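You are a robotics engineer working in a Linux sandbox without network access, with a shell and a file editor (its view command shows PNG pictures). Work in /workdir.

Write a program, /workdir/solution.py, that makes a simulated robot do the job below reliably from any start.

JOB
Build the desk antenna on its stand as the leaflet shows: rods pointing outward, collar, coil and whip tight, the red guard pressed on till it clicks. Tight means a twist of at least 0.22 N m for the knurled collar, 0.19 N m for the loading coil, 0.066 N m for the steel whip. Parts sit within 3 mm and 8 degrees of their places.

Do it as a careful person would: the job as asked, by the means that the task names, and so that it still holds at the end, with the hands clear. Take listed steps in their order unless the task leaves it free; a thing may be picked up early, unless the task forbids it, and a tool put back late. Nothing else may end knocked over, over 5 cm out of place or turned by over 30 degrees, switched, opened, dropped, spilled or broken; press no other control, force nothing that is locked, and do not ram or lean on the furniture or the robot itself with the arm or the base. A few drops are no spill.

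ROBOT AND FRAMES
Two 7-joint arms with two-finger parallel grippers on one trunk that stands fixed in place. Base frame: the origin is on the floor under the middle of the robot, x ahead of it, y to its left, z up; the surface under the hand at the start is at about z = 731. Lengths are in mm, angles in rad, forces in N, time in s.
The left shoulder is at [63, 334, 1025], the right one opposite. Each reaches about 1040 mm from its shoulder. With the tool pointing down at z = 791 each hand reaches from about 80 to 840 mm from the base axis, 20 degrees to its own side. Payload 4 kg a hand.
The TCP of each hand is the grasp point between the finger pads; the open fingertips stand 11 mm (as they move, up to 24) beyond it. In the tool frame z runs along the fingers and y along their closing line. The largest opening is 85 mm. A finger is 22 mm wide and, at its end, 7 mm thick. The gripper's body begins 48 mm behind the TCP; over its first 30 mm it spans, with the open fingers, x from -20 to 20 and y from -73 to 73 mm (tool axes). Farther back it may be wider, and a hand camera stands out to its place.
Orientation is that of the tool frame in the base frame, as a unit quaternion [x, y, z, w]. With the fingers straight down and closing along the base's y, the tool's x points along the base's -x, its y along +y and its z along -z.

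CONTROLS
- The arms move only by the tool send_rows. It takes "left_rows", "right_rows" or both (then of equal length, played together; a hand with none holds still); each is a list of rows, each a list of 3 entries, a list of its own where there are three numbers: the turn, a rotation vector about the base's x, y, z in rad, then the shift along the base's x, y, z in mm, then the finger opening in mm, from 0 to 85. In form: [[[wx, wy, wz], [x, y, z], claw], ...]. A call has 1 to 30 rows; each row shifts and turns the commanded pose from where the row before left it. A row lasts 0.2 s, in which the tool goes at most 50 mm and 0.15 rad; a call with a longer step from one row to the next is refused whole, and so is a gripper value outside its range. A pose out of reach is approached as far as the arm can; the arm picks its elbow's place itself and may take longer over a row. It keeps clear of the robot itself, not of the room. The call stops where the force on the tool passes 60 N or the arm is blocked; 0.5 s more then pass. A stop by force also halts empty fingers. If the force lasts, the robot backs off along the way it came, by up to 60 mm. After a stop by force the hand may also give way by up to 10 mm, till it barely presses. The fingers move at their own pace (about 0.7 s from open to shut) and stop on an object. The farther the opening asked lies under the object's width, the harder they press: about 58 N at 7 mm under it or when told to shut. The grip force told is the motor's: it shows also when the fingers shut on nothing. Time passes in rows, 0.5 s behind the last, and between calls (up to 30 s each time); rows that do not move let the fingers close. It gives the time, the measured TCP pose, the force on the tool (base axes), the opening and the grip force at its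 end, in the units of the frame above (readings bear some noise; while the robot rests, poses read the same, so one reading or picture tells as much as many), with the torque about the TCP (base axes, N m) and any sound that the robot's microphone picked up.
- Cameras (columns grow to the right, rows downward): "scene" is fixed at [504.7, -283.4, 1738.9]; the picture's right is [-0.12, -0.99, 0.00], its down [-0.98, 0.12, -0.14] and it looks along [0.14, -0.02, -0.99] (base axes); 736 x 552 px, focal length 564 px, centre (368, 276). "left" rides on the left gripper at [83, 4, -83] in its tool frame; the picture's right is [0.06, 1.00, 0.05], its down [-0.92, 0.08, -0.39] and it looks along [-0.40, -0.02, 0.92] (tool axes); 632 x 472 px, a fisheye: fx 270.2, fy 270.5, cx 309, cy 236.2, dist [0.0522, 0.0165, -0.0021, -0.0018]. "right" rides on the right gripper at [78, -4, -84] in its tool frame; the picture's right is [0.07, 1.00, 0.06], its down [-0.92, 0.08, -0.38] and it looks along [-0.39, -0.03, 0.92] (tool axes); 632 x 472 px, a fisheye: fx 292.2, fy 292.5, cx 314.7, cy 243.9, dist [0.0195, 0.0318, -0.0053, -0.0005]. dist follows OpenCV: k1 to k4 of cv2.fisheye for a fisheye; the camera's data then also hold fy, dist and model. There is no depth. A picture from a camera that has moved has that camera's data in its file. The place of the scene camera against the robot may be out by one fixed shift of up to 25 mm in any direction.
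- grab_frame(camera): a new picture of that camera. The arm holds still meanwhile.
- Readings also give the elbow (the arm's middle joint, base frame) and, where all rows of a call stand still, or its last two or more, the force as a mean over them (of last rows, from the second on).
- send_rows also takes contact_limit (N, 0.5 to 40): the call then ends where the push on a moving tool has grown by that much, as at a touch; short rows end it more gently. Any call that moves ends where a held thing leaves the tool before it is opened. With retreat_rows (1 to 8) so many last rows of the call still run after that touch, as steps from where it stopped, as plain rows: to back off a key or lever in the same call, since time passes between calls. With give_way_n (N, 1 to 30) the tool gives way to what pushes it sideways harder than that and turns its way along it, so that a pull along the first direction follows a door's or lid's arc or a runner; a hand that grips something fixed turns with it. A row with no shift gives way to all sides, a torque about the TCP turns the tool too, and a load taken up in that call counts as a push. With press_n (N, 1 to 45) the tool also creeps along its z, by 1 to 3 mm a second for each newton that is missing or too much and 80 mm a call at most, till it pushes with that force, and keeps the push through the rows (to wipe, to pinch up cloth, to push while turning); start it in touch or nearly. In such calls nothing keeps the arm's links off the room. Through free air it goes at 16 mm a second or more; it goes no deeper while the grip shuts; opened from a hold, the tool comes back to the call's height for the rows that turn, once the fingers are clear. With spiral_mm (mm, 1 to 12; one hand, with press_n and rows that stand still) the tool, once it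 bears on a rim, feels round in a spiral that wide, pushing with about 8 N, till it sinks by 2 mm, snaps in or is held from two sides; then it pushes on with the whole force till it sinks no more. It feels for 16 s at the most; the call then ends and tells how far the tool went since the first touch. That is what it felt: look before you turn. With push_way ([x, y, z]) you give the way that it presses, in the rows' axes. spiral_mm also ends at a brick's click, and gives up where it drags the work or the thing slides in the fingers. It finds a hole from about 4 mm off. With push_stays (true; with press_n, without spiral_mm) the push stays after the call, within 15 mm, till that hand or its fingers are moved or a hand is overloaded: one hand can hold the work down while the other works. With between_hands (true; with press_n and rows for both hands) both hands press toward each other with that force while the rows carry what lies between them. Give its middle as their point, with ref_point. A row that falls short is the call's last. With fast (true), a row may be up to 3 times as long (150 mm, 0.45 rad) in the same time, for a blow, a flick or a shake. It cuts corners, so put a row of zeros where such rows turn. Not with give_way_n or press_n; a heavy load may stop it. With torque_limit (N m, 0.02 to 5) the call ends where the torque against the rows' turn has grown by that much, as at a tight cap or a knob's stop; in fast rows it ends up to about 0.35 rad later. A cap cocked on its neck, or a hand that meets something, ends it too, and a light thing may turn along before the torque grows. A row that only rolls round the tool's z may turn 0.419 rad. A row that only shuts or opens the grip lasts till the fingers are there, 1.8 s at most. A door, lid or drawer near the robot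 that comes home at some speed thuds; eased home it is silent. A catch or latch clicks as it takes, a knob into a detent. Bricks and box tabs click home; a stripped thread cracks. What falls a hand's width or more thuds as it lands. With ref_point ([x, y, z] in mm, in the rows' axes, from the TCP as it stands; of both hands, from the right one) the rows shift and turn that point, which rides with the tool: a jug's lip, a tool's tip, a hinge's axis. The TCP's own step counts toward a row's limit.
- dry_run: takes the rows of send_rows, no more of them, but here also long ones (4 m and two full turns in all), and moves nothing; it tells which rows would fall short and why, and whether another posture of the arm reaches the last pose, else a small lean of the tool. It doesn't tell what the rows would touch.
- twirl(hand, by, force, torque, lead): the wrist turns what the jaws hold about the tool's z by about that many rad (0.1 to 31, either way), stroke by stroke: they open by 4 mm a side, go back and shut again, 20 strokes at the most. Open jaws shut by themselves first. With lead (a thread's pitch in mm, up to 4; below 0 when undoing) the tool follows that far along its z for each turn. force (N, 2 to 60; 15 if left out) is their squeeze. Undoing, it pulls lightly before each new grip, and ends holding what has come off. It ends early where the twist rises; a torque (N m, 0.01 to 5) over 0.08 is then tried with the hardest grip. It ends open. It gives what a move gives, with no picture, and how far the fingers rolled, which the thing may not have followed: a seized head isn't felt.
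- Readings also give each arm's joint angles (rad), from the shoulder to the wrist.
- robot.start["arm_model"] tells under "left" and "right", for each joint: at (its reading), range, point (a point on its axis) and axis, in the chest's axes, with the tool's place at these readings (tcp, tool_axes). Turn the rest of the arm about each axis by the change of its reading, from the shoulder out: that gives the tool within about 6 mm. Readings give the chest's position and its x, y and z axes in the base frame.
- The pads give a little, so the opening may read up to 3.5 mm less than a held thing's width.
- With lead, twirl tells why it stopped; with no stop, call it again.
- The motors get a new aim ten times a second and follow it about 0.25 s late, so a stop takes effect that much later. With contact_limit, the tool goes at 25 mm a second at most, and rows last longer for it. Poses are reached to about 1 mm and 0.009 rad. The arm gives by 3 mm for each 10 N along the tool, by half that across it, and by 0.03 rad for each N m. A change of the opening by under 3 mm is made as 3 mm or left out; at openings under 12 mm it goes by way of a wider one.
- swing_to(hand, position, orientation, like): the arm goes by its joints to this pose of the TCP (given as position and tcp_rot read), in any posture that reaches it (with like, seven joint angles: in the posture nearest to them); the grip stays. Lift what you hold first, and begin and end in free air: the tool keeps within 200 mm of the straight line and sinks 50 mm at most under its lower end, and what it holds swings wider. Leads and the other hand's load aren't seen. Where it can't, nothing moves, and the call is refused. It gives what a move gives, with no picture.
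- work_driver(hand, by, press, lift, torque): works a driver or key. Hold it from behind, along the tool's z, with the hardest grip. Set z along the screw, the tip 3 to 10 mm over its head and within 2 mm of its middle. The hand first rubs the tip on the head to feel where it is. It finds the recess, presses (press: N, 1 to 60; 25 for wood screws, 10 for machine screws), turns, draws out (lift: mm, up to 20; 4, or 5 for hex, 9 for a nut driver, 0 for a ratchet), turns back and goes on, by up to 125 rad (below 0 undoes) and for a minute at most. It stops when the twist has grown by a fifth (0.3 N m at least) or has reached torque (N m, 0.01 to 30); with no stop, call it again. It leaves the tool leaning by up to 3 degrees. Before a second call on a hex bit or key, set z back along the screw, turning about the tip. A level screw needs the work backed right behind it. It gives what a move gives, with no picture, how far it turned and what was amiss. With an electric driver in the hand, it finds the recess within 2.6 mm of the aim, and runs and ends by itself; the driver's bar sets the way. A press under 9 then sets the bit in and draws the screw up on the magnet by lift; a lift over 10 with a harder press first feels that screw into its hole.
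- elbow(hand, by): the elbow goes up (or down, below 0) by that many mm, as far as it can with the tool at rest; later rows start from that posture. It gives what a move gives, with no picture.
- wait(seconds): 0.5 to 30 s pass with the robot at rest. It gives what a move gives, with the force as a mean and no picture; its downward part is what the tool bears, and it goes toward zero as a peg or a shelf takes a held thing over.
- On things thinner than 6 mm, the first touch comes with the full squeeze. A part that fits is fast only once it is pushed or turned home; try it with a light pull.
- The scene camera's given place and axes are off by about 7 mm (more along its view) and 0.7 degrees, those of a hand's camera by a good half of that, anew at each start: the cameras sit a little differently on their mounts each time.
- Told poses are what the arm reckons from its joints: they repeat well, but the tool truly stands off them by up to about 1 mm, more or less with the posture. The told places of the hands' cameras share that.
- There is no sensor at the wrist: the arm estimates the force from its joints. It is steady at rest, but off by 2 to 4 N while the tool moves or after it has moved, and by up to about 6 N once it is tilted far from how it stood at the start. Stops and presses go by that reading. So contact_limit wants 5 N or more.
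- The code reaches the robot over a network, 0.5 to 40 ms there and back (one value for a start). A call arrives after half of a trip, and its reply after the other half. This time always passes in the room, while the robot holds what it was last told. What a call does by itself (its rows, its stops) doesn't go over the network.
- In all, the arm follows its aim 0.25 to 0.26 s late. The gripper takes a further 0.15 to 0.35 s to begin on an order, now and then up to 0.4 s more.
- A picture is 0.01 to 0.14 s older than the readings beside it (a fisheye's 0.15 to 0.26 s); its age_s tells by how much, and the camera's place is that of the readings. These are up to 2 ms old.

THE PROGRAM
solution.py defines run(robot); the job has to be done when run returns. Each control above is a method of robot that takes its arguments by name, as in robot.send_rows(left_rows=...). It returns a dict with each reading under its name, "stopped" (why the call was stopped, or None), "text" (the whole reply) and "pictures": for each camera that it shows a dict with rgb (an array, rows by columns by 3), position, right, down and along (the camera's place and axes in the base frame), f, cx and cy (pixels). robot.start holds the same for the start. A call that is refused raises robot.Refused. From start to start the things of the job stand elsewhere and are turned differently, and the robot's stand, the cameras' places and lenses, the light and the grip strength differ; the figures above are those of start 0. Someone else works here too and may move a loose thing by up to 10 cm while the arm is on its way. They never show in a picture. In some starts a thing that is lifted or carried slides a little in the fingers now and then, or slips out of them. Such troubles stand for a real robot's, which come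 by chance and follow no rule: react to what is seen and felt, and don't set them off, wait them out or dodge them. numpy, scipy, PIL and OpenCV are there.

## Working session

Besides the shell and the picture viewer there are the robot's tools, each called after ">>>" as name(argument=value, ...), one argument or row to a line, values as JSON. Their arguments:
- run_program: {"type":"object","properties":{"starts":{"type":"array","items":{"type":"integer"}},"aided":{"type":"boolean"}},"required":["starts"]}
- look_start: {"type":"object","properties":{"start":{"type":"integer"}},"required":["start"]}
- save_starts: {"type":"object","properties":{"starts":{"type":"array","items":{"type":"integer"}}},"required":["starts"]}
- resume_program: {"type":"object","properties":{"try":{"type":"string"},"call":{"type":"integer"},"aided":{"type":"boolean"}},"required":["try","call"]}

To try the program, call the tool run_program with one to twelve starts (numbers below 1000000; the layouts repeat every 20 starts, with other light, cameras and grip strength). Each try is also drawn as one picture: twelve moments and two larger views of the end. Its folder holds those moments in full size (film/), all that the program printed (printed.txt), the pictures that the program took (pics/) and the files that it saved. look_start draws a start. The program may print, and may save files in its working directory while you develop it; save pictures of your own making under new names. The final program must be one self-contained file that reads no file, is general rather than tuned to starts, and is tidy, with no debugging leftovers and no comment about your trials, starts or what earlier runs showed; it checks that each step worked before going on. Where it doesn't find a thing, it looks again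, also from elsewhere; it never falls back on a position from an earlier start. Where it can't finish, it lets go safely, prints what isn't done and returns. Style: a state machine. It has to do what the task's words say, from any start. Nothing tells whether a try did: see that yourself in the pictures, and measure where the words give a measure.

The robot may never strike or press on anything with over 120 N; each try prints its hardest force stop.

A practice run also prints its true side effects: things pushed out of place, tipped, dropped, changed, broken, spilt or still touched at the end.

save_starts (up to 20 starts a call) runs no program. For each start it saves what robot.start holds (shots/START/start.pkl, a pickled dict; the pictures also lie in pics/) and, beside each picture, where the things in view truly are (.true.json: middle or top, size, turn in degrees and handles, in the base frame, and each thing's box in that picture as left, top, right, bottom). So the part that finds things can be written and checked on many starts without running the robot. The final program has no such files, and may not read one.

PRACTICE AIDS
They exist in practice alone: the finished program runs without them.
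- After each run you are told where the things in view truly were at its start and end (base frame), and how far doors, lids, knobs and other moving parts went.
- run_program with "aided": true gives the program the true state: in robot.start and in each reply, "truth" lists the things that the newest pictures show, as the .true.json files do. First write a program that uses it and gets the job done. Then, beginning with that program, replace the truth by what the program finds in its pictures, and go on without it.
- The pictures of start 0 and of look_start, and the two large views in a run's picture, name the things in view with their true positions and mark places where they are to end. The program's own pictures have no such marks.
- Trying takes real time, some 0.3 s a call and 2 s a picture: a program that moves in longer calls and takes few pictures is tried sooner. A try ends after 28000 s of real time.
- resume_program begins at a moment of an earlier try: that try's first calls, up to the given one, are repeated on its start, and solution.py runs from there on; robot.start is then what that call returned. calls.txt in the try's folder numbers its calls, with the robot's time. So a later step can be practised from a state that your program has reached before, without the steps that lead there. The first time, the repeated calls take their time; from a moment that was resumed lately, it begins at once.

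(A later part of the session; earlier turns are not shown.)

```bash
cd /workdir && ls && wc -l src/*
```

```text
build.sh
cal0.npy
cal10.npy
dev.py
devtail.py
e1.py
e2.py
ed.py
exp.py
hd.py
lg.sh
lib0.py
lib1.py
m1.py
m2.py
mont.py
pics
prod.py
runs
sh.sh
shots
showtrue.py
solution.py
src
start0
t1.py
t10.py
t11.py
t12.py
t13.py
t2.py
t3.py
t4.py
t5.py
t6.py
t7.py
t8.py
t9.py
tw.py
v
vis0.py
   85 src/a_head.py
  128 src/b_shapes.py
   60 src/c_kit.py
  292 src/d_sight.py
  208 src/e_find.py
  185 src/f_arm.py
  235 src/g_room.py
  134 src/h_plan.py
  694 src/i_job.py
 2021 total
```

```bash
cd /workdir && cat src/i_job.py
```

```text
# ---------------------------------------------------------------- the job

@dataclass(frozen=True)
class Step:
    """A step of the leaflet. Heights are those of the part's foot over the table, at the nominal size."""
    kind: Kind
    ledges: tuple           # where it may catch on its way down; the first is the top of what takes it
    seat: float
    travel: float = 0.0     # how far above its seat it may stop before it is screwed or pressed
    pitch: float = 0.0
    tight: float = 0.0      # the least twist in N m


STEPS = [
    Step(SLEEVE, (162, 92, 76), 22),
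    Step(HUB, (162, 92), 76),
    *[Step(ROD, (94,), 80)] * 4,
    Step(DISC, (162, 132), 106),
    Step(COLLAR, (162, 132), 120, travel=10.5, pitch=1.5, tight=0.22),
    Step(INSULATOR, (162,), 134),
    Step(COIL, (162,), 152, travel=7.5, pitch=1.0, tight=0.19),
    Step(WHIP, (203,), 196, travel=5.0, pitch=0.8, tight=0.066),
    Step(GUARD, (288,), 278, travel=4.0),
]
SURVEY = [(430, -720, 0), (450, -400, 0), (450, -60, 0), (640, 0, 23), (640, -270, 23), (640, -530, 23), (620, -780, 23)]
SEEN = 0.22                 # the least match of a thing that is really there
TRIES = 10                  # how often one step may go wrong

State = Enum('State', 'SURVEY CALIBRATE FIND CHOOSE PICK SET_DOWN CARRY INSERT STEADY SCREW TIGHTEN RELEASE PRESS CHECK '
                      'RECOVER SEARCH WITHDRAW DONE')


class Builder:
    """The state machine. Each state is the method of its name, which returns the next state."""

    def __init__(self, robot):
        self.bench = Bench()
        self.arm, self.room = Arm(robot, self.bench, 'right'), Room(self.bench)
        self.helper = Helper(Arm(robot, self.bench, 'left'), self.room)
        self.views = []
        self.stand, self.loose, self.mounted = None, [], []
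        self.part = self.plan = None
        self.hold = None            # the tool in the frame of the part, while it is in the hand
        self.looks_held = None      # the part in the tool's frame as the camera has it
        self.mounting = False       # whether the part goes to the stand, or to a better place on the table
        self.target = None
        self.arc = (0.0, 0.0)       # the angles between which the hand swings while it screws
        self.above = 0.0            # how far the part still has to be screwed down
        self.unsure = []            # lying parts whose ends have not been told apart yet
        self.put_aside = []
        self.shunned = []           # holds that failed in this step
        self.troubles, self.failed = 0, None

    @property
    def step(self):
        return STEPS[min(len(self.mounted), len(STEPS) - 1)]

    @property
    def scale(self):
        return self.bench.scale

    def run(self, state=State.SURVEY, last=(State.DONE,)):
        while state not in last:
            try:
                state = getattr(self, state.name.lower())()
            except (Trouble, self.arm.robot.Refused) as trouble:
                self.troubles, self.failed = self.troubles + 1, state
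                print(f'{self.step.kind.name}, {state.name.lower()}: {trouble}')
                if self.troubles > TRIES:
                    raise CannotFinish(str(trouble))
                if self.part and state is not State.WITHDRAW:
                    state = State.RECOVER

    def give_up(self):
        """Puts down what is in the hand and takes the hand away."""
        self.troubles = TRIES - 3
        with contextlib.suppress(CannotFinish):
            if self.part:
                self.run(State.RECOVER, (State.CHOOSE, State.SEARCH))
            if self.stand:
                self.run(State.WITHDRAW)

    # ------------------------------------------------------------ moving and looking

    def travel(self, goal, opening=SHUT):
        """Takes the hand, with what it holds, to a pose."""
        load = np.zeros((0, 4))
        if self.hold:
            points = self.hold.inverse()(self.part.kind.shape.hull * self.scale)
            points = points[np.unique(np.round(points / 7), axis=0, return_index=True)[1]]
            load = np.column_stack([points, np.ones(len(points))])
        path = free_way(self.arm, goal, opening, self.room.obstacles(self.hold and self.part), load)
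        self.arm.asked = opening
        self.arm.follow(path, rest=2)

    def look_at(self, point, distance, side=EZ):
        """A picture of a point from about that far off on one side of it."""
        camera, ray = np.array([80.0, 0, -84]), unit(np.array([-0.2, 0, 1]))
        leans = [np.zeros(3), *(angle * DEG * level(way * DEG) for angle in (12, 25, 40) for way in range(0, 360, 45))]
        axes = [hand(spin * DEG, lean) for spin in range(0, 360, 30) for lean in leans]
        tools = [Pose(point - R @ (camera + ray * distance * far), R) for far in (1, 1.3, 1.7, 2.4) for R in axes]
        costs = strain(tools) + [25 * angle_between(-tool.R @ ray, side) ** 2 - 4 * -tool.R[2, 2]
                                 + 8 * length(tool(camera) - point) / distance
                                 + 0.5 * length(tool.R - self.arm.tool.R) for tool in tools]
        order = np.argsort(costs)[:400]
        gaps = self.room.obstacles().clearance([tools[i] for i in order], (25, OPEN), airborne=True)
        costs = costs[order] + excess(gaps, 29, 10)
        for i in np.argsort(costs)[:24:8]:
            if np.isfinite(costs[i]):
                with contextlib.suppress(NoWay):
                    self.travel(tools[order[i]], SHUT if self.hold else OPEN)
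                    return self.arm.look()
        raise NoWay('no free place to look from')

    def look_round(self, point, distance, slant, ways):
        """Pictures of a point from some ways round it, in degrees from its far side."""
        for way in ways:
            with contextlib.suppress(NoWay):
                yield self.look_at(point, distance, unit(EZ + slant * level(bearing(point - SHOULDER) + way * DEG)))

    def nominal(self, height):
        return self.bench.table + height * self.scale

    # ------------------------------------------------------------ getting to know the bench

    def survey(self):
        self.helper.park()
        for back in (0, 60):
            for x, y, lean in SURVEY:
                self.travel(Pose(np.array([x - back, y + back, 1000.0]), hand(0, -lean * DEG * EY)), OPEN)
                self.views.append(self.arm.look())
            found = find_stand(self.views)
            if found:
                self.stand = found
                self.room.things = [found]
                return State.CALIBRATE
        raise CannotFinish('the stand was not found')

    def calibrate(self):
        """Looks at the stand with the hand spun and leant, which shows how the camera is mounted."""
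        outward = bearing(self.stand.pose.p - SHOULDER)
        above = self.stand.pose.p + (162 * self.scale + 50) * EZ - 20 * level(outward)
        for spin, lean, way in ((-110, 0, 0), (-90, 27, 180), (-30, 0, 0), (0, 30, -90), (50, 0, 0), (90, 27, 0), (150, 0, 0)):
            R = hand(outward + spin * DEG, lean * DEG * level(outward + way * DEG))
            with contextlib.suppress(NoWay):
                self.travel(within_reach(Pose(above - 2 * lean * unit(R[:, 2] * [1, 1, 0]), R), 690))
                self.views.append(self.arm.look())
        calibrate(self.bench, [self.stand], self.views, (12, 9, 6, 4, 3))
        square_up(self.stand, self.views)
        if match(self.stand, self.views) < SEEN:
            raise CannotFinish('the camera could not be calibrated on the stand')
        return State.FIND

    def vacant(self, points):
        """Which points lie on the bench and not on a known thing."""
        free = within_bench(points[:, 0], points[:, 1])
        for thing in self.room.things:
            free &= np.linalg.norm((points - middle_of(thing, self.bench))[:, :2], axis=1) > thing.kind.size + 3
        return free

    def find(self):
        wanted = [HUB, SLEEVE, COLLAR, ROD, ROD, ROD, ROD, COIL, GUARD, FULL_HOLDER, DISC, INSULATOR]
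        views, self.room.things = self.views, [self.stand]
        for again in (False, True):
            if again and wanted:
                self.room.carve(self.views)
                views = list(self.sweep(np.array([550, -400, self.bench.table]), 650))
            for kind in dict.fromkeys(wanted):
                ups = rests(kind) if again else [EX] if kind in (COIL, GUARD) else [EZ]
                found = detect(kind, views, ups, self.vacant, 3 + wanted.count(kind))
                kit = np.mean([thing.pose.p for thing in self.room.things], 0)
                found = [(score - length(thing.pose.p - kit) ** 2 / 1e6 * (kind is INSULATOR), thing)
                         for score, thing in found if score > SEEN + 0.08 * (kind.colour == 'pale')]
                for _, thing in sorted(found, key=lambda pair: -pair[0])[:wanted.count(kind)]:
                    wanted.remove(kind)
                    self.room.things.append(thing)
        self.unsure = [thing for thing in self.room.things if thing.kind in (COIL, GUARD)]
        calibrate(self.bench, [thing for thing in self.room.things if thing not in self.unsure], self.views, (4, 3, 2, 1.5))
        square_up(self.stand, self.views)
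        for holder in [thing for thing in self.room.things if thing.kind is FULL_HOLDER]:
            holder.kind = HOLDER
            self.room.things.append(Thing(WHIP, holder.pose.shifted(WHIP_IN_HOLDER.p * self.scale)))
        self.loose = [thing for thing in self.room.things if thing.kind in GRIPS]
        self.room.carve(self.views)
        return State.CHOOSE

    def sweep(self, around, radius):
        """Pictures of the bench within some distance of a point, the nearest first."""
        points = [np.array([x, y, self.bench.table]) for x in (380, 580, 780) for y in range(-900, 200, 200)]
        points = [point for point in points if length(point - around) < radius]
        while points:
            around = points.pop(int(np.argmin([length(point - around) for point in points])))
            with contextlib.suppress(NoWay):
                yield self.look_at(around, 260)

    def tell_ends(self, thing):
        """A close look shows which end of a lying part is its top."""
        self.part = thing
        view = self.look_at(middle_of(thing, self.bench), 135)
        views = [view.without(self.in_front(thing, view))]
        orient(thing, views, ON_TABLE)
        if match(thing, views) < SEEN:
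            raise Trouble(f'the {thing.kind.name} is no longer where it was')
        self.unsure.remove(thing)

    # ------------------------------------------------------------ choosing the next move

    def sockets(self, hub):
        return [hub * Pose((socket + 4 * EZ) * self.scale, turn(bearing(socket) * EZ)) for socket in SOCKETS]

    def seats(self, step):
        """The poses in which a part is in its place."""
        if step.kind is ROD:
            return [pose for pose in self.sockets(self.mounted[1].pose)
                    if all(length(pose.p - rod.pose.p) > 10 for rod in self.mounted[2:])]
        count = step.kind.folds or 24
        return [self.stand.pose * Pose(step.seat * self.scale * EZ, turn(2 * math.pi * i / count * EZ)) for i in range(count)]

    def seat_like(self, pose):
        return min(self.seats(self.step), key=lambda seat: length(seat.R - pose.R))

    def rise(self, step):
        """How far the hand goes straight up from a mounted part."""
        return self.scale * max(step.ledges[0] - step.seat, step.kind.shape.high[2] - max(GRIPS[step.kind][0].floor, 0)) + 12

    def plan_mounting(self, thing):
        return best_plan(thing, self.seats(self.step), self.rise(self.step), True, self.room.obstacles(thing),
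                         self.scale, self.shunned)

    def plan_moving(self, thing, also=()):
        """A plan to stand a part upright in a roomy place, or else to lay it there so that it can be stood up."""
        spots, obstacles = self.room.free_spots(thing, self.stand), self.room.obstacles(thing, also=also)
        ups = (EZ,) if thing.pose.R[2, 2] > 0.9 else (EZ, EX)
        rolls = (0, -20, 20) if thing.kind is ROD else (0,)
        for penalty, (up, roll) in enumerate(itertools.product(ups, rolls) if spots else ()):
            targets = [resting(thing.kind, up, yaw * DEG, self.bench) for yaw in range(0, 360, 15)]
            targets = [pose.shifted(spot - pose.R @ thing.kind.shape.middle * [1, 1, 0]) for spot in spots for pose in targets]
            tipped = Pose(abs(roll) / 10 * thing.pose.R[2]).turned(turn(roll * DEG * EX), 15 * EZ)
            plan = best_plan(thing, targets, HOVER, False, obstacles, self.scale, self.shunned, tipped)
            if plan:
                return replace(plan, cost=plan.cost + 3 * penalty)
        return None

    def hemmed_in(self):
        """The loose parts that would be hard to get at once the hub and its rods are on."""
        hub = self.seats(STEPS[1])[0]
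        antenna = [Thing(HUB, hub), *(Thing(ROD, pose) for pose in self.sockets(hub))]
        for thing in self.loose:
            near = length(middle_of(thing, self.bench) - self.stand.pose.p) < 230
            if near and thing not in self.put_aside and thing.kind not in (SLEEVE, HUB):
                now, then = self.plan_moving(thing), self.plan_moving(thing, antenna)
                if now and (not then or then.cost > now.cost + 3):
                    yield thing

    def candidates(self, wanted):
        """Groups of parts of which one should be taken next, the most pressing first."""
        if not self.mounted:
            yield from ([thing] for thing in self.hemmed_in())
        yield wanted
        for thing in sorted(self.loose, key=lambda thing: length(thing.pose.p - wanted[0].pose.p)):
            if thing not in wanted + self.put_aside and length(thing.pose.p - wanted[0].pose.p) < 150:
                yield [thing]

    def choose(self):
        if len(self.mounted) == len(STEPS):
            return State.WITHDRAW
        while self.unsure:
            self.tell_ends(self.unsure[0])
        kind = self.step.kind
        wanted = [thing for thing in self.loose if thing.kind is kind]
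        if not wanted:
            self.part = Thing(kind, Pose(np.array([550, -400, self.bench.table])))
            return State.SEARCH
        for group in self.candidates(wanted):
            options = []
            for thing in group:
                plan = self.plan_mounting(thing) if thing.kind is kind else None
                options += [(plan.cost, True, thing, plan)] if plan else []
            for thing in group if min([np.inf, *(option[0] for option in options)]) > 10 else ():
                plan = self.plan_moving(thing)
                options += [(plan.cost + 9 + 20 * self.put_aside.count(thing), False, thing, plan)] if plan else []
            if options:
                _, self.mounting, self.part, self.plan = min(options, key=lambda option: option[0])
                return State.PICK
        self.part = wanted[0]
< truncated lines 287-401 >
... State.CHOOSE

    # ------------------------------------------------------------ mounting

    def locate_stand(self, view):
        """Brings the stand and what is on it to where a picture shows them. Tells whether it does."""
        things = [self.stand, *self.mounted]
        held = [Thing(self.part.kind, self.held_pose() if self.hold else self.part.pose)]
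        sights = [[view.without(things[i + 1:] + held)] for i in range(len(things))]
        before = [thing.pose for thing in things]
        fit_together(things, sights, ON_TABLE[:2 + (len(things) > 2)], (5, 3, 2, 1.5), self.stand.pose.p)
        seen = max(match(thing, views, 0.05) for thing, views in zip(things, sights))
        if seen < 0.6 * SEEN or length(self.stand.pose.p - before[0].p) > 8:
            for thing, pose in zip(things, before):
                thing.pose = pose
            return False
        return True

    def seek_stand(self):
        """Looks for the stand from farther off, when it is not where it was."""
        things, was = [self.stand, *self.mounted], self.stand.pose.p
        self.arm.rise(60)
        held = [Thing(self.part.kind, self.hold.inverse())] if self.hold else []
        views = [view.without([Thing(thing.kind, view.tool * thing.pose) for thing in held])
                 for view in self.look_round(was, 430, 0.3, (110, -110))] or [self.arm.look()]
        for score, found in detect(STAND, views, [EZ], lambda points: np.linalg.norm(points - was, axis=1) < 160)[:1]:
            if score > 0.7 * SEEN:
                options = [[Thing(thing.kind, thing.pose.turned(turn(yaw * DEG * EZ), was).shifted(found.pose.p - was))
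                            for thing in things] for yaw in range(0, 360, 3)]
                best = max(options, key=lambda option: sum(match(thing, views) for thing in option[2:7] or option[:1]))
                for thing, seen in zip(things, best):
                    thing.pose = seen.pose
                return
        raise Trouble('the stand is no longer where it was')

    def stroke(self, tool, axis, rise):
        """From which angle to which the hand can swing easily about the post."""
        angles = np.arange(-18, 19) * 10 * DEG
        tools = [tool.turned(turn(angle * EZ), axis) for angle in angles]
        costs = column_costs(tools, rise, self.plan.width + 10, self.room.obstacles(self.part))
        costs += [100 * (abs(spin_of(other) - spin_of(tool) - angle) > 1) for other, angle in zip(tools, angles)]
        first = last = 18
        while last - first < 23:
            below, above = (costs[i] if 0 <= i < len(costs) else np.inf for i in (first - 1, last + 1))
            if min(below, above) > min(costs[18], 5) + 3 and last - first >= 4:
                break
            first, last = (first - 1, last) if below < above else (first, last + 1)
        return angles[last], angles[first]

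    def carry(self):
        arm, step = self.arm, self.step
        target = self.best_place(self.seats(step), self.rise(step))
        back = self.stroke(target * self.hold, target.p, self.rise(step))[0] if step.pitch else 0.0

        def hover():
            return (target.turned(turn(back * EZ), target.p) * self.hold).shifted(((step.ledges[0] - step.seat) * self.scale + 10) * EZ)

        for again in (False, True):
            self.travel(hover())
            view = arm.look()
            self.update_hold(view)
            if self.locate_stand(view) or again:
                break
            self.seek_stand()
            target = self.best_place(self.seats(step), self.rise(step))
        self.target = target = self.seat_like(target)
        arm.settle(hover())
        return State.INSERT

    def insert(self):
        """Lowers the part, and feels for the way where it catches."""
        arm, step = self.arm, self.step
        ledges = [self.nominal(height) for height in (*step.ledges, step.seat + 4)]
        last, stuck = np.inf, 0
        while stuck < 4:
            above = self.lower(self.target.p[2], ledges)
            caught = above > last - 1.5
            if caught:
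                self.update_hold(arm.look())
                above = self.held_pose().p[2] - self.target.p[2]
            if above < (step.travel * self.scale + 0.8 if step.travel else 9.0 if caught else 2.0):
                self.above = above
                return State.STEADY if step.pitch else State.RELEASE
            if caught:
                stuck += 1
                if step.kind is HUB and stuck % 2:
                    self.wiggle(4 * stuck * DEG)
                elif arm.stay(3, press_n=9, spiral_mm=2 + stuck, push_way=[0, 0, -1]) and step.travel and stuck > 1:
                    self.hold = self.hold.shifted(max(above - step.travel * self.scale, 0) * EZ)
            last = above
        raise Trouble('the part does not go down into its place')

    def wiggle(self, angle):
        """Turns the part to and fro under a light push till it sinks."""
        height = self.held_pose().p[2]
        for by in (angle, -angle, -angle, angle):
            tool, part = self.arm.tool, self.held_pose()
            self.arm.follow([tool.turned(turn(by * i / 6 * EZ), part.p) for i in range(1, 7)], press_n=6, push_way=[0, 0, -1])
            if self.held_pose().p[2] < height - 2:
                return

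    def swing(self, start, angle, drop=0.0, rate=0.14, **options):
        count = math.ceil(abs(angle) / rate)
        path = [start.turned(turn(angle * i / count * EZ), self.target.p).shifted(-drop * i / count * EZ) for i in range(1, count + 1)]
        return bool(path) and self.arm.follow(path, **options)

    def twist_on_opening(self):
        """Opens the fingers. The torque that goes with that was the twist on the part."""
        arm, axis = self.arm, self.target.p
        loaded = arm.moment(axis)
        arm.grip(max(self.plan.width + 8, 14))
        free = [arm.moment(axis)]
        if loaded - free[0] > 0.4 * self.step.tight:
            for _ in range(2):
                arm.wait()
                free.append(arm.moment(axis))
        return loaded - np.mean(free)

    def stroke_angle(self):
        middle = sum(self.arc) / 2
        return middle + wrap(bearing((self.held_pose().R @ self.target.R.T)[:, 0]) - middle)

    def wind_back(self, angle):
        """Swings the open hand round the part to an angle of its stroke."""
        self.swing(self.arm.tool, angle - self.stroke_angle())
        tool = (self.target * self.hold).turned(turn(angle * EZ), self.target.p)
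        self.arm.settle(tool.shifted(max(self.above, 0) * EZ), 0.5)

    def steady(self):
        """The left hand holds the stand down."""
        if self.helper.hold(self.stand):
            self.locate_stand(self.arm.look())
            self.target = Pose(self.seat_like(self.target).p, self.target.R)
        self.arc = self.stroke(self.target * self.hold, self.target.p, 0)
        return State.SCREW

    def screw(self):
        """A long stroke, with a light grip."""
        arm, step = self.arm, self.step
        begin, end = self.arc
        if self.above < -(3 + step.travel):
            raise Trouble('the thread does not take')
        if arm.asked != SHUT:
            self.wind_back(begin)
            arm.grip(self.plan.width - 3)
        first = self.stroke_angle()
        drop = min(max(self.above, 0), step.pitch * (first - end) / (2 * math.pi))
        stopped = self.swing(arm.tool, end - first, drop, torque_limit=0.35)
        self.above -= step.pitch * max(first - self.stroke_angle(), 0.3) / (2 * math.pi)
        resists = self.twist_on_opening() > max(0.6 * step.tight, 0.09 * self.above)
        return State.TIGHTEN if stopped or resists or self.above < -step.pitch else State.SCREW

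    def tighten(self):
        """Short strokes with the hardest grip, each followed by a measure of the twist."""
        tight, twists = self.step.tight, []
        self.wind_back(min(self.arc[0], max(self.stroke_angle(), self.arc[1] + 0.6)))
        while len(twists) < 2 or max(twists[-2:]) > 0.04 + 0.3 * tight:
            self.arm.grip(SHUT)
            self.swing(self.arm.tool, -0.08, rate=0.04)
            twists.append(self.twist_on_opening())
            if twists[-1] > 1.3 * tight + 0.05 or len(twists) > 2 and min(twists[-3:]) > 1.1 * tight + 0.02:
                self.wind_back(0.0)
                return State.RELEASE
            if len(twists) > 7:
                raise Trouble('the part does not get tight')
        return State.SCREW

    def release(self):
        self.let_go(8 if self.step.kind is ROD else 14, self.rise(self.step))
        self.part.pose = self.target
        self.helper.leave()
        return State.PRESS if self.step.kind is GUARD else State.CHECK

    def press(self):
        """Pushes the guard down with the shut fingertips, harder and harder, till it clicks."""
        arm, top = self.arm, self.target(GUARD.shape.high[2] * self.scale * EZ)
        outward = bearing(top - SHOULDER)
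        axes = [hand(outward + spin * DEG, lean * DEG * level(outward - 90 * DEG)) for spin in (0, 90) for lean in range(0, 25, 3)]
        tools = [Pose(top + 8 * EZ - fingertip(SHUT) * R[:, 2], R) for R in axes]
        over = tools[np.argmin(strain(tools) + [100 * length(lean_of(tool)) ** 2 for tool in tools])]
        self.travel(over.shifted(8 * EZ))
        arm.settle(over, 0.5)
        arm.heard = ''
        arm.shift(-5 * EZ, 2)
        while not arm.heard and arm.force[2] < 50 and arm.tool.p[2] > over.p[2] - 16:
            arm.follow([arm.tool.shifted(-(2 if arm.force[2] < 30 else 1) * EZ)], rest=2)
        arm.rise(45)
        if not any(sound in arm.heard for sound in ('click', 'snap')):
            raise Trouble('the guard does not click')
        return State.CHECK

    def in_place(self, view):
        """Whether a picture shows the part on its seat."""
        part = self.part
        self.locate_stand(view)
        part.pose = self.seat_like(part.pose)
        droop = [[0, 0, 0, *part.pose.R[:, 1]]] * (part.kind is ROD)
        seen = fit(Thing(part.kind, part.pose), [view], np.vstack([RISING, SPINNING, *droop]), about=part.pose.p)
        if match(seen, [view], 0.3) < 0.6 * SEEN or length(seen.pose.p - part.pose.p) > 2.5 + len(droop):
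            return False
        part.pose = Pose(part.pose.p, turn(bearing(seen.pose.R[:, 0]) * EZ))
        return True

    def check(self):
        part = self.part
        views = itertools.chain([self.arm.look()], self.look_round(middle_of(part, self.bench), 220, 0.6, (110, -110, 180)))
        if not any(map(self.in_place, views)):
            raise Trouble('the part does not show in its place')
        print(f'{part.kind.name}: in place')
        self.loose.remove(part)
        self.mounted.append(part)
        self.part, self.shunned, self.troubles = None, [], 0
        return State.CHOOSE

    # ------------------------------------------------------------ when something went wrong

    def recover(self):
        """Tries again with the part if it is still in the hand, or else frees the hand to look for it."""
        arm, part = self.arm, self.part
        self.helper.leave()
        if self.hold and arm.width > 2:
            if self.failed is State.CARRY and self.troubles % 2:
                return State.CARRY
            if self.failed in (State.CARRY, State.INSERT, State.SET_DOWN) and self.plan.targets != [part.pose]:
                self.plan = replace(self.plan, targets=[part.pose])
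                self.shunned.append(self.plan.hold)
                if self.failed is State.INSERT:
                    self.lift()
                return State.SET_DOWN
            if arm.asked == SHUT:
                self.lower(part.pose.p[2], ())
        if self.hold:
            part.pose, self.hold = self.held_pose(), None
        if self.failed not in (State.CHOOSE, State.SEARCH):
            arm.grip(max(arm.asked, self.plan.opening))
            arm.rise(self.rise(self.step) if part.pose.p[2] > self.nominal(60) else HOVER)
        return State.SEARCH

    def search(self):
        """Looks for the part in hand: round where it was last, then farther and farther off."""
        part, kind = self.part, self.part.kind
        for group in (self.loose, self.unsure, self.room.things):
            if part in group:
                group.remove(part)
        place = np.array([*middle_of(part, self.bench)[:2], self.bench.table])
        near = self.look_round(place, 270 + 150 * (length(place - self.stand.pose.p) < 100), 0.45, (90, 180, -90))
        views, tried = [], []
        for view in itertools.chain(near, self.sweep(place, 1200)):
            views = [view, *views[:3]]
            for score, thing in self.on_post(kind, views) + detect_anywhere(kind, views, self.room.things)[:2] if views[1:] else ():
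                middle = middle_of(thing, self.bench)
                if score > 0.8 * SEEN and all(length(middle - other) > 15 for other in tried):
                    tried.append(middle)
                    if self.examine(thing):
                        part.pose = thing.pose
                        self.loose.append(part)
                        self.room.things.append(part)
                        return State.CHOOSE
        raise CannotFinish(f'the {kind.name} was not found')

    def on_post(self, kind, views):
        """The best match of the part on its way into its place, where it may have fallen or caught."""
        step = self.step
        options = [Thing(kind, seat.shifted(height * EZ)) for seat in self.seats(step)[:4 if kind.folds else 1]
                   for height in np.arange(0, (step.ledges[0] - step.seat) * self.scale + 1, 1.5) if kind is step.kind]
        return sorted(((match(thing, views) - 0.1, thing) for thing in options), key=lambda pair: -pair[0])[:1]

    def examine(self, thing):
        """Close pictures from three sides show how a part lies. Tells whether it is really there."""
        middle = middle_of(thing, self.bench)
        others = list(self.room.things)
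        self.room.things.append(thing)
        try:
            views = [*self.look_round(middle, 160, 0.6, (110, -110)), *self.look_round(middle, 160, 0, (0,))]
            views = [view.without(self.in_front(thing, view)) for view in views]
        finally:
            self.room.things = others
        return len(views) > 1 and settle_pose(thing, views) > SEEN

    def withdraw(self):
        away = self.stand.pose.p + 300 * level(bearing(SHOULDER - self.stand.pose.p) + 60 * DEG)
        self.travel(within_reach(Pose(np.array([max(away[0], 380), away[1], self.bench.table + 330]),
                                      hand(bearing(away - SHOULDER)))), OPEN)
        return State.DONE


def run(robot):
    builder = Builder(robot)
    try:
        builder.run()
        print('The antenna is built.')
    except CannotFinish as reason:
        builder.give_up()
        print(f'Stopped: {reason}. Not done:', ', '.join(step.kind.name for step in STEPS[len(builder.mounted):]))
```

```bash
cd /workdir && sed -n 283,403p src/i_job.py
```

```text
            if options:
                _, self.mounting, self.part, self.plan = min(options, key=lambda option: option[0])
                return State.PICK
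        self.part = wanted[0]
        raise Trouble(f'no way to take hold of the {kind.name}')

    # ------------------------------------------------------------ taking and putting

    def held_pose(self):
        return self.arm.tool * self.hold.inverse()

    def in_front(self, thing, view):
        """The known things that are nearer to the camera than this one."""
        def distance(other):
            return length(middle_of(other, self.bench) - view.camera.p)
        return [other for other in self.room.things if other.kind not in (STAND, HOLDER) and distance(other) < distance(thing)]

    def pick(self):
        arm, part, plan = self.arm, self.part, self.plan
        self.travel((part.pose * plan.tipped * plan.hold).shifted(HOVER * EZ), plan.opening)
        view = arm.look()
        views = [view.without(self.in_front(part, view))]
        seen = fit(Thing(part.kind, part.pose), views, ON_TABLE, (5, 3, 2, 1.5))
        if match(seen, views, 0.2) < 0.7 * SEEN or length(seen.pose.p - part.pose.p) > 4:
            raise Trouble(f'the {part.kind.name} is no longer where it was')
        part.pose = seen.pose
        grasp = part.pose * plan.tipped * plan.hold
        self.shunned.append(plan.hold)
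        arm.settle(grasp.shifted(HOVER * EZ), 1.0)
        for _ in range(2):
            if not arm.follow(straight(arm.tool, grasp, 5), contact_limit=8):
                break
        if length(grasp.p - arm.tool.p) > 3:
            raise Trouble('the hand met something on its way down')
        arm.settle(grasp, 0.5)
        arm.take(plan.width)
        self.hold = centred((part.pose * plan.tipped).inverse() * arm.tool, plan.hold)
        self.note_hold(arm.look())
        self.shunned.pop()
        if self.mounting and self.over_seat():
            return State.INSERT
        self.lift()
        return State.CARRY if self.mounting else State.SET_DOWN

    def over_seat(self):
        """Whether the part has come to lie right on its way into its place."""
        part = self.part.pose
        self.target = self.seat_like(part)
        return length((self.target.p - part.p)[:2]) < 3 and length(self.target.R - part.R) < 0.2

    def lift(self):
        """Lifts the part straight up; gently and clear of the post if it is on the stand."""
        part = self.held_pose()
        if length((part.p - self.stand.pose.p)[:2]) > 35:
            self.arm.shift(HOVER * EZ, 12)
            return
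        goal = self.arm.tool.shifted(max(self.nominal(self.step.ledges[0]) + 12 - part.p[2], 5) * EZ)
        if all(self.arm.follow(straight(self.arm.tool, goal, 5), contact_limit=9) for _ in range(2)):
            raise Trouble('the part does not come off the stand')

    def note_hold(self, view):
        """Notes how the part looks in the hand right after it was taken."""
        across = unit(np.cross(view.tool.R[:, 1], view.tool(20 * EZ) - view.camera.p))
        seen = fit(Thing(self.part.kind, self.held_pose()), [view], np.array([[*across, 0, 0, 0]]), FINE)
        self.looks_held = view.tool.inverse() * seen.pose

    def update_hold(self, view):
        """Follows a part that has plainly slid down or tilted between the pads."""
        tool, kind = view.tool, self.part.kind
        closing, pads, was = tool.R[:, 1], tool((fingertip(view.opening) - 8) * EZ), tool * self.looks_held
        down = unit(np.cross(closing, np.cross(closing, EZ)))
        freedoms = np.array([[*down, 0, 0, 0], [0, 0, 0, *closing]])

        def merit(thing):
            return match(thing, [view], 0.1)

        options = [Thing(kind, was.shifted(slide * down).turned(turn(tilt * DEG * closing), pads))
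                   for slide in range(0, 13, 2) for tilt in range(-8, 9, 4)]
        best = max((fit(one, [view], freedoms, FINE, pads) for one in sorted(options, key=merit)[-4:]), key=merit)
        change = best.pose * was.inverse()
        if (change(pads) - pads) @ down > 2.2 and merit(best) > 1.25 * merit(Thing(kind, was)) + 0.05:
            self.hold = (change * self.held_pose()).inverse() * tool
            self.looks_held = tool.inverse() * best.pose

    def lower(self, goal, ledges):
        """Goes straight down till the part touches something, slowly where a touch is to be expected."""
        path, drop = [self.arm.tool], self.arm.tool.p[2] - self.held_pose().p[2]
        while path[-1].p[2] - drop > goal - 2.5:
            foot = path[-1].p[2] - drop
            path.append(path[-1].shifted(-EZ * (1.2 if any(-6 < foot - z < 7 for z in (*ledges, goal)) else 5)))
        if len(path) > 1:
            self.arm.follow(path[1:], contact_limit=7)
        return self.held_pose().p[2] - goal

    def let_go(self, spare, rise):
        self.part.pose, self.hold = self.held_pose(), None
        self.arm.grip(self.plan.width + spare)
        self.arm.rise(rise)

    def best_place(self, targets, rise):
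        options = placings(self.hold, targets, rise, self.plan.width + 8, self.room.obstacles(self.part))
        options = options or placings(self.plan.hold, targets, rise, self.plan.width + 8, self.room.obstacles(self.part))
        if not options:
            raise Trouble('no room to put the part')
        return options[0][1]

    def set_down(self):
        target = self.best_place(self.plan.targets, HOVER)
        self.travel((target * self.hold).shifted(30 * EZ))
        self.update_hold(self.arm.look())
        self.arm.settle((target * self.hold).shifted(22 * EZ), 0.6)
        if self.lower(target.p[2], [target.p[2] + 5]) > 2:
            self.lower(target.p[2], ())
        self.let_go(16, HOVER)
        self.part.pose = target.shifted((self.part.pose.p - target.p) * [1, 1, 0])
        self.put_aside.append(self.part)
        if self.put_aside.count(self.part) > TRIES:
            raise CannotFinish(f'no good hold on the {self.part.kind.name}')
        return State.CHOOSE

    # ------------------------------------------------------------ mounting
```

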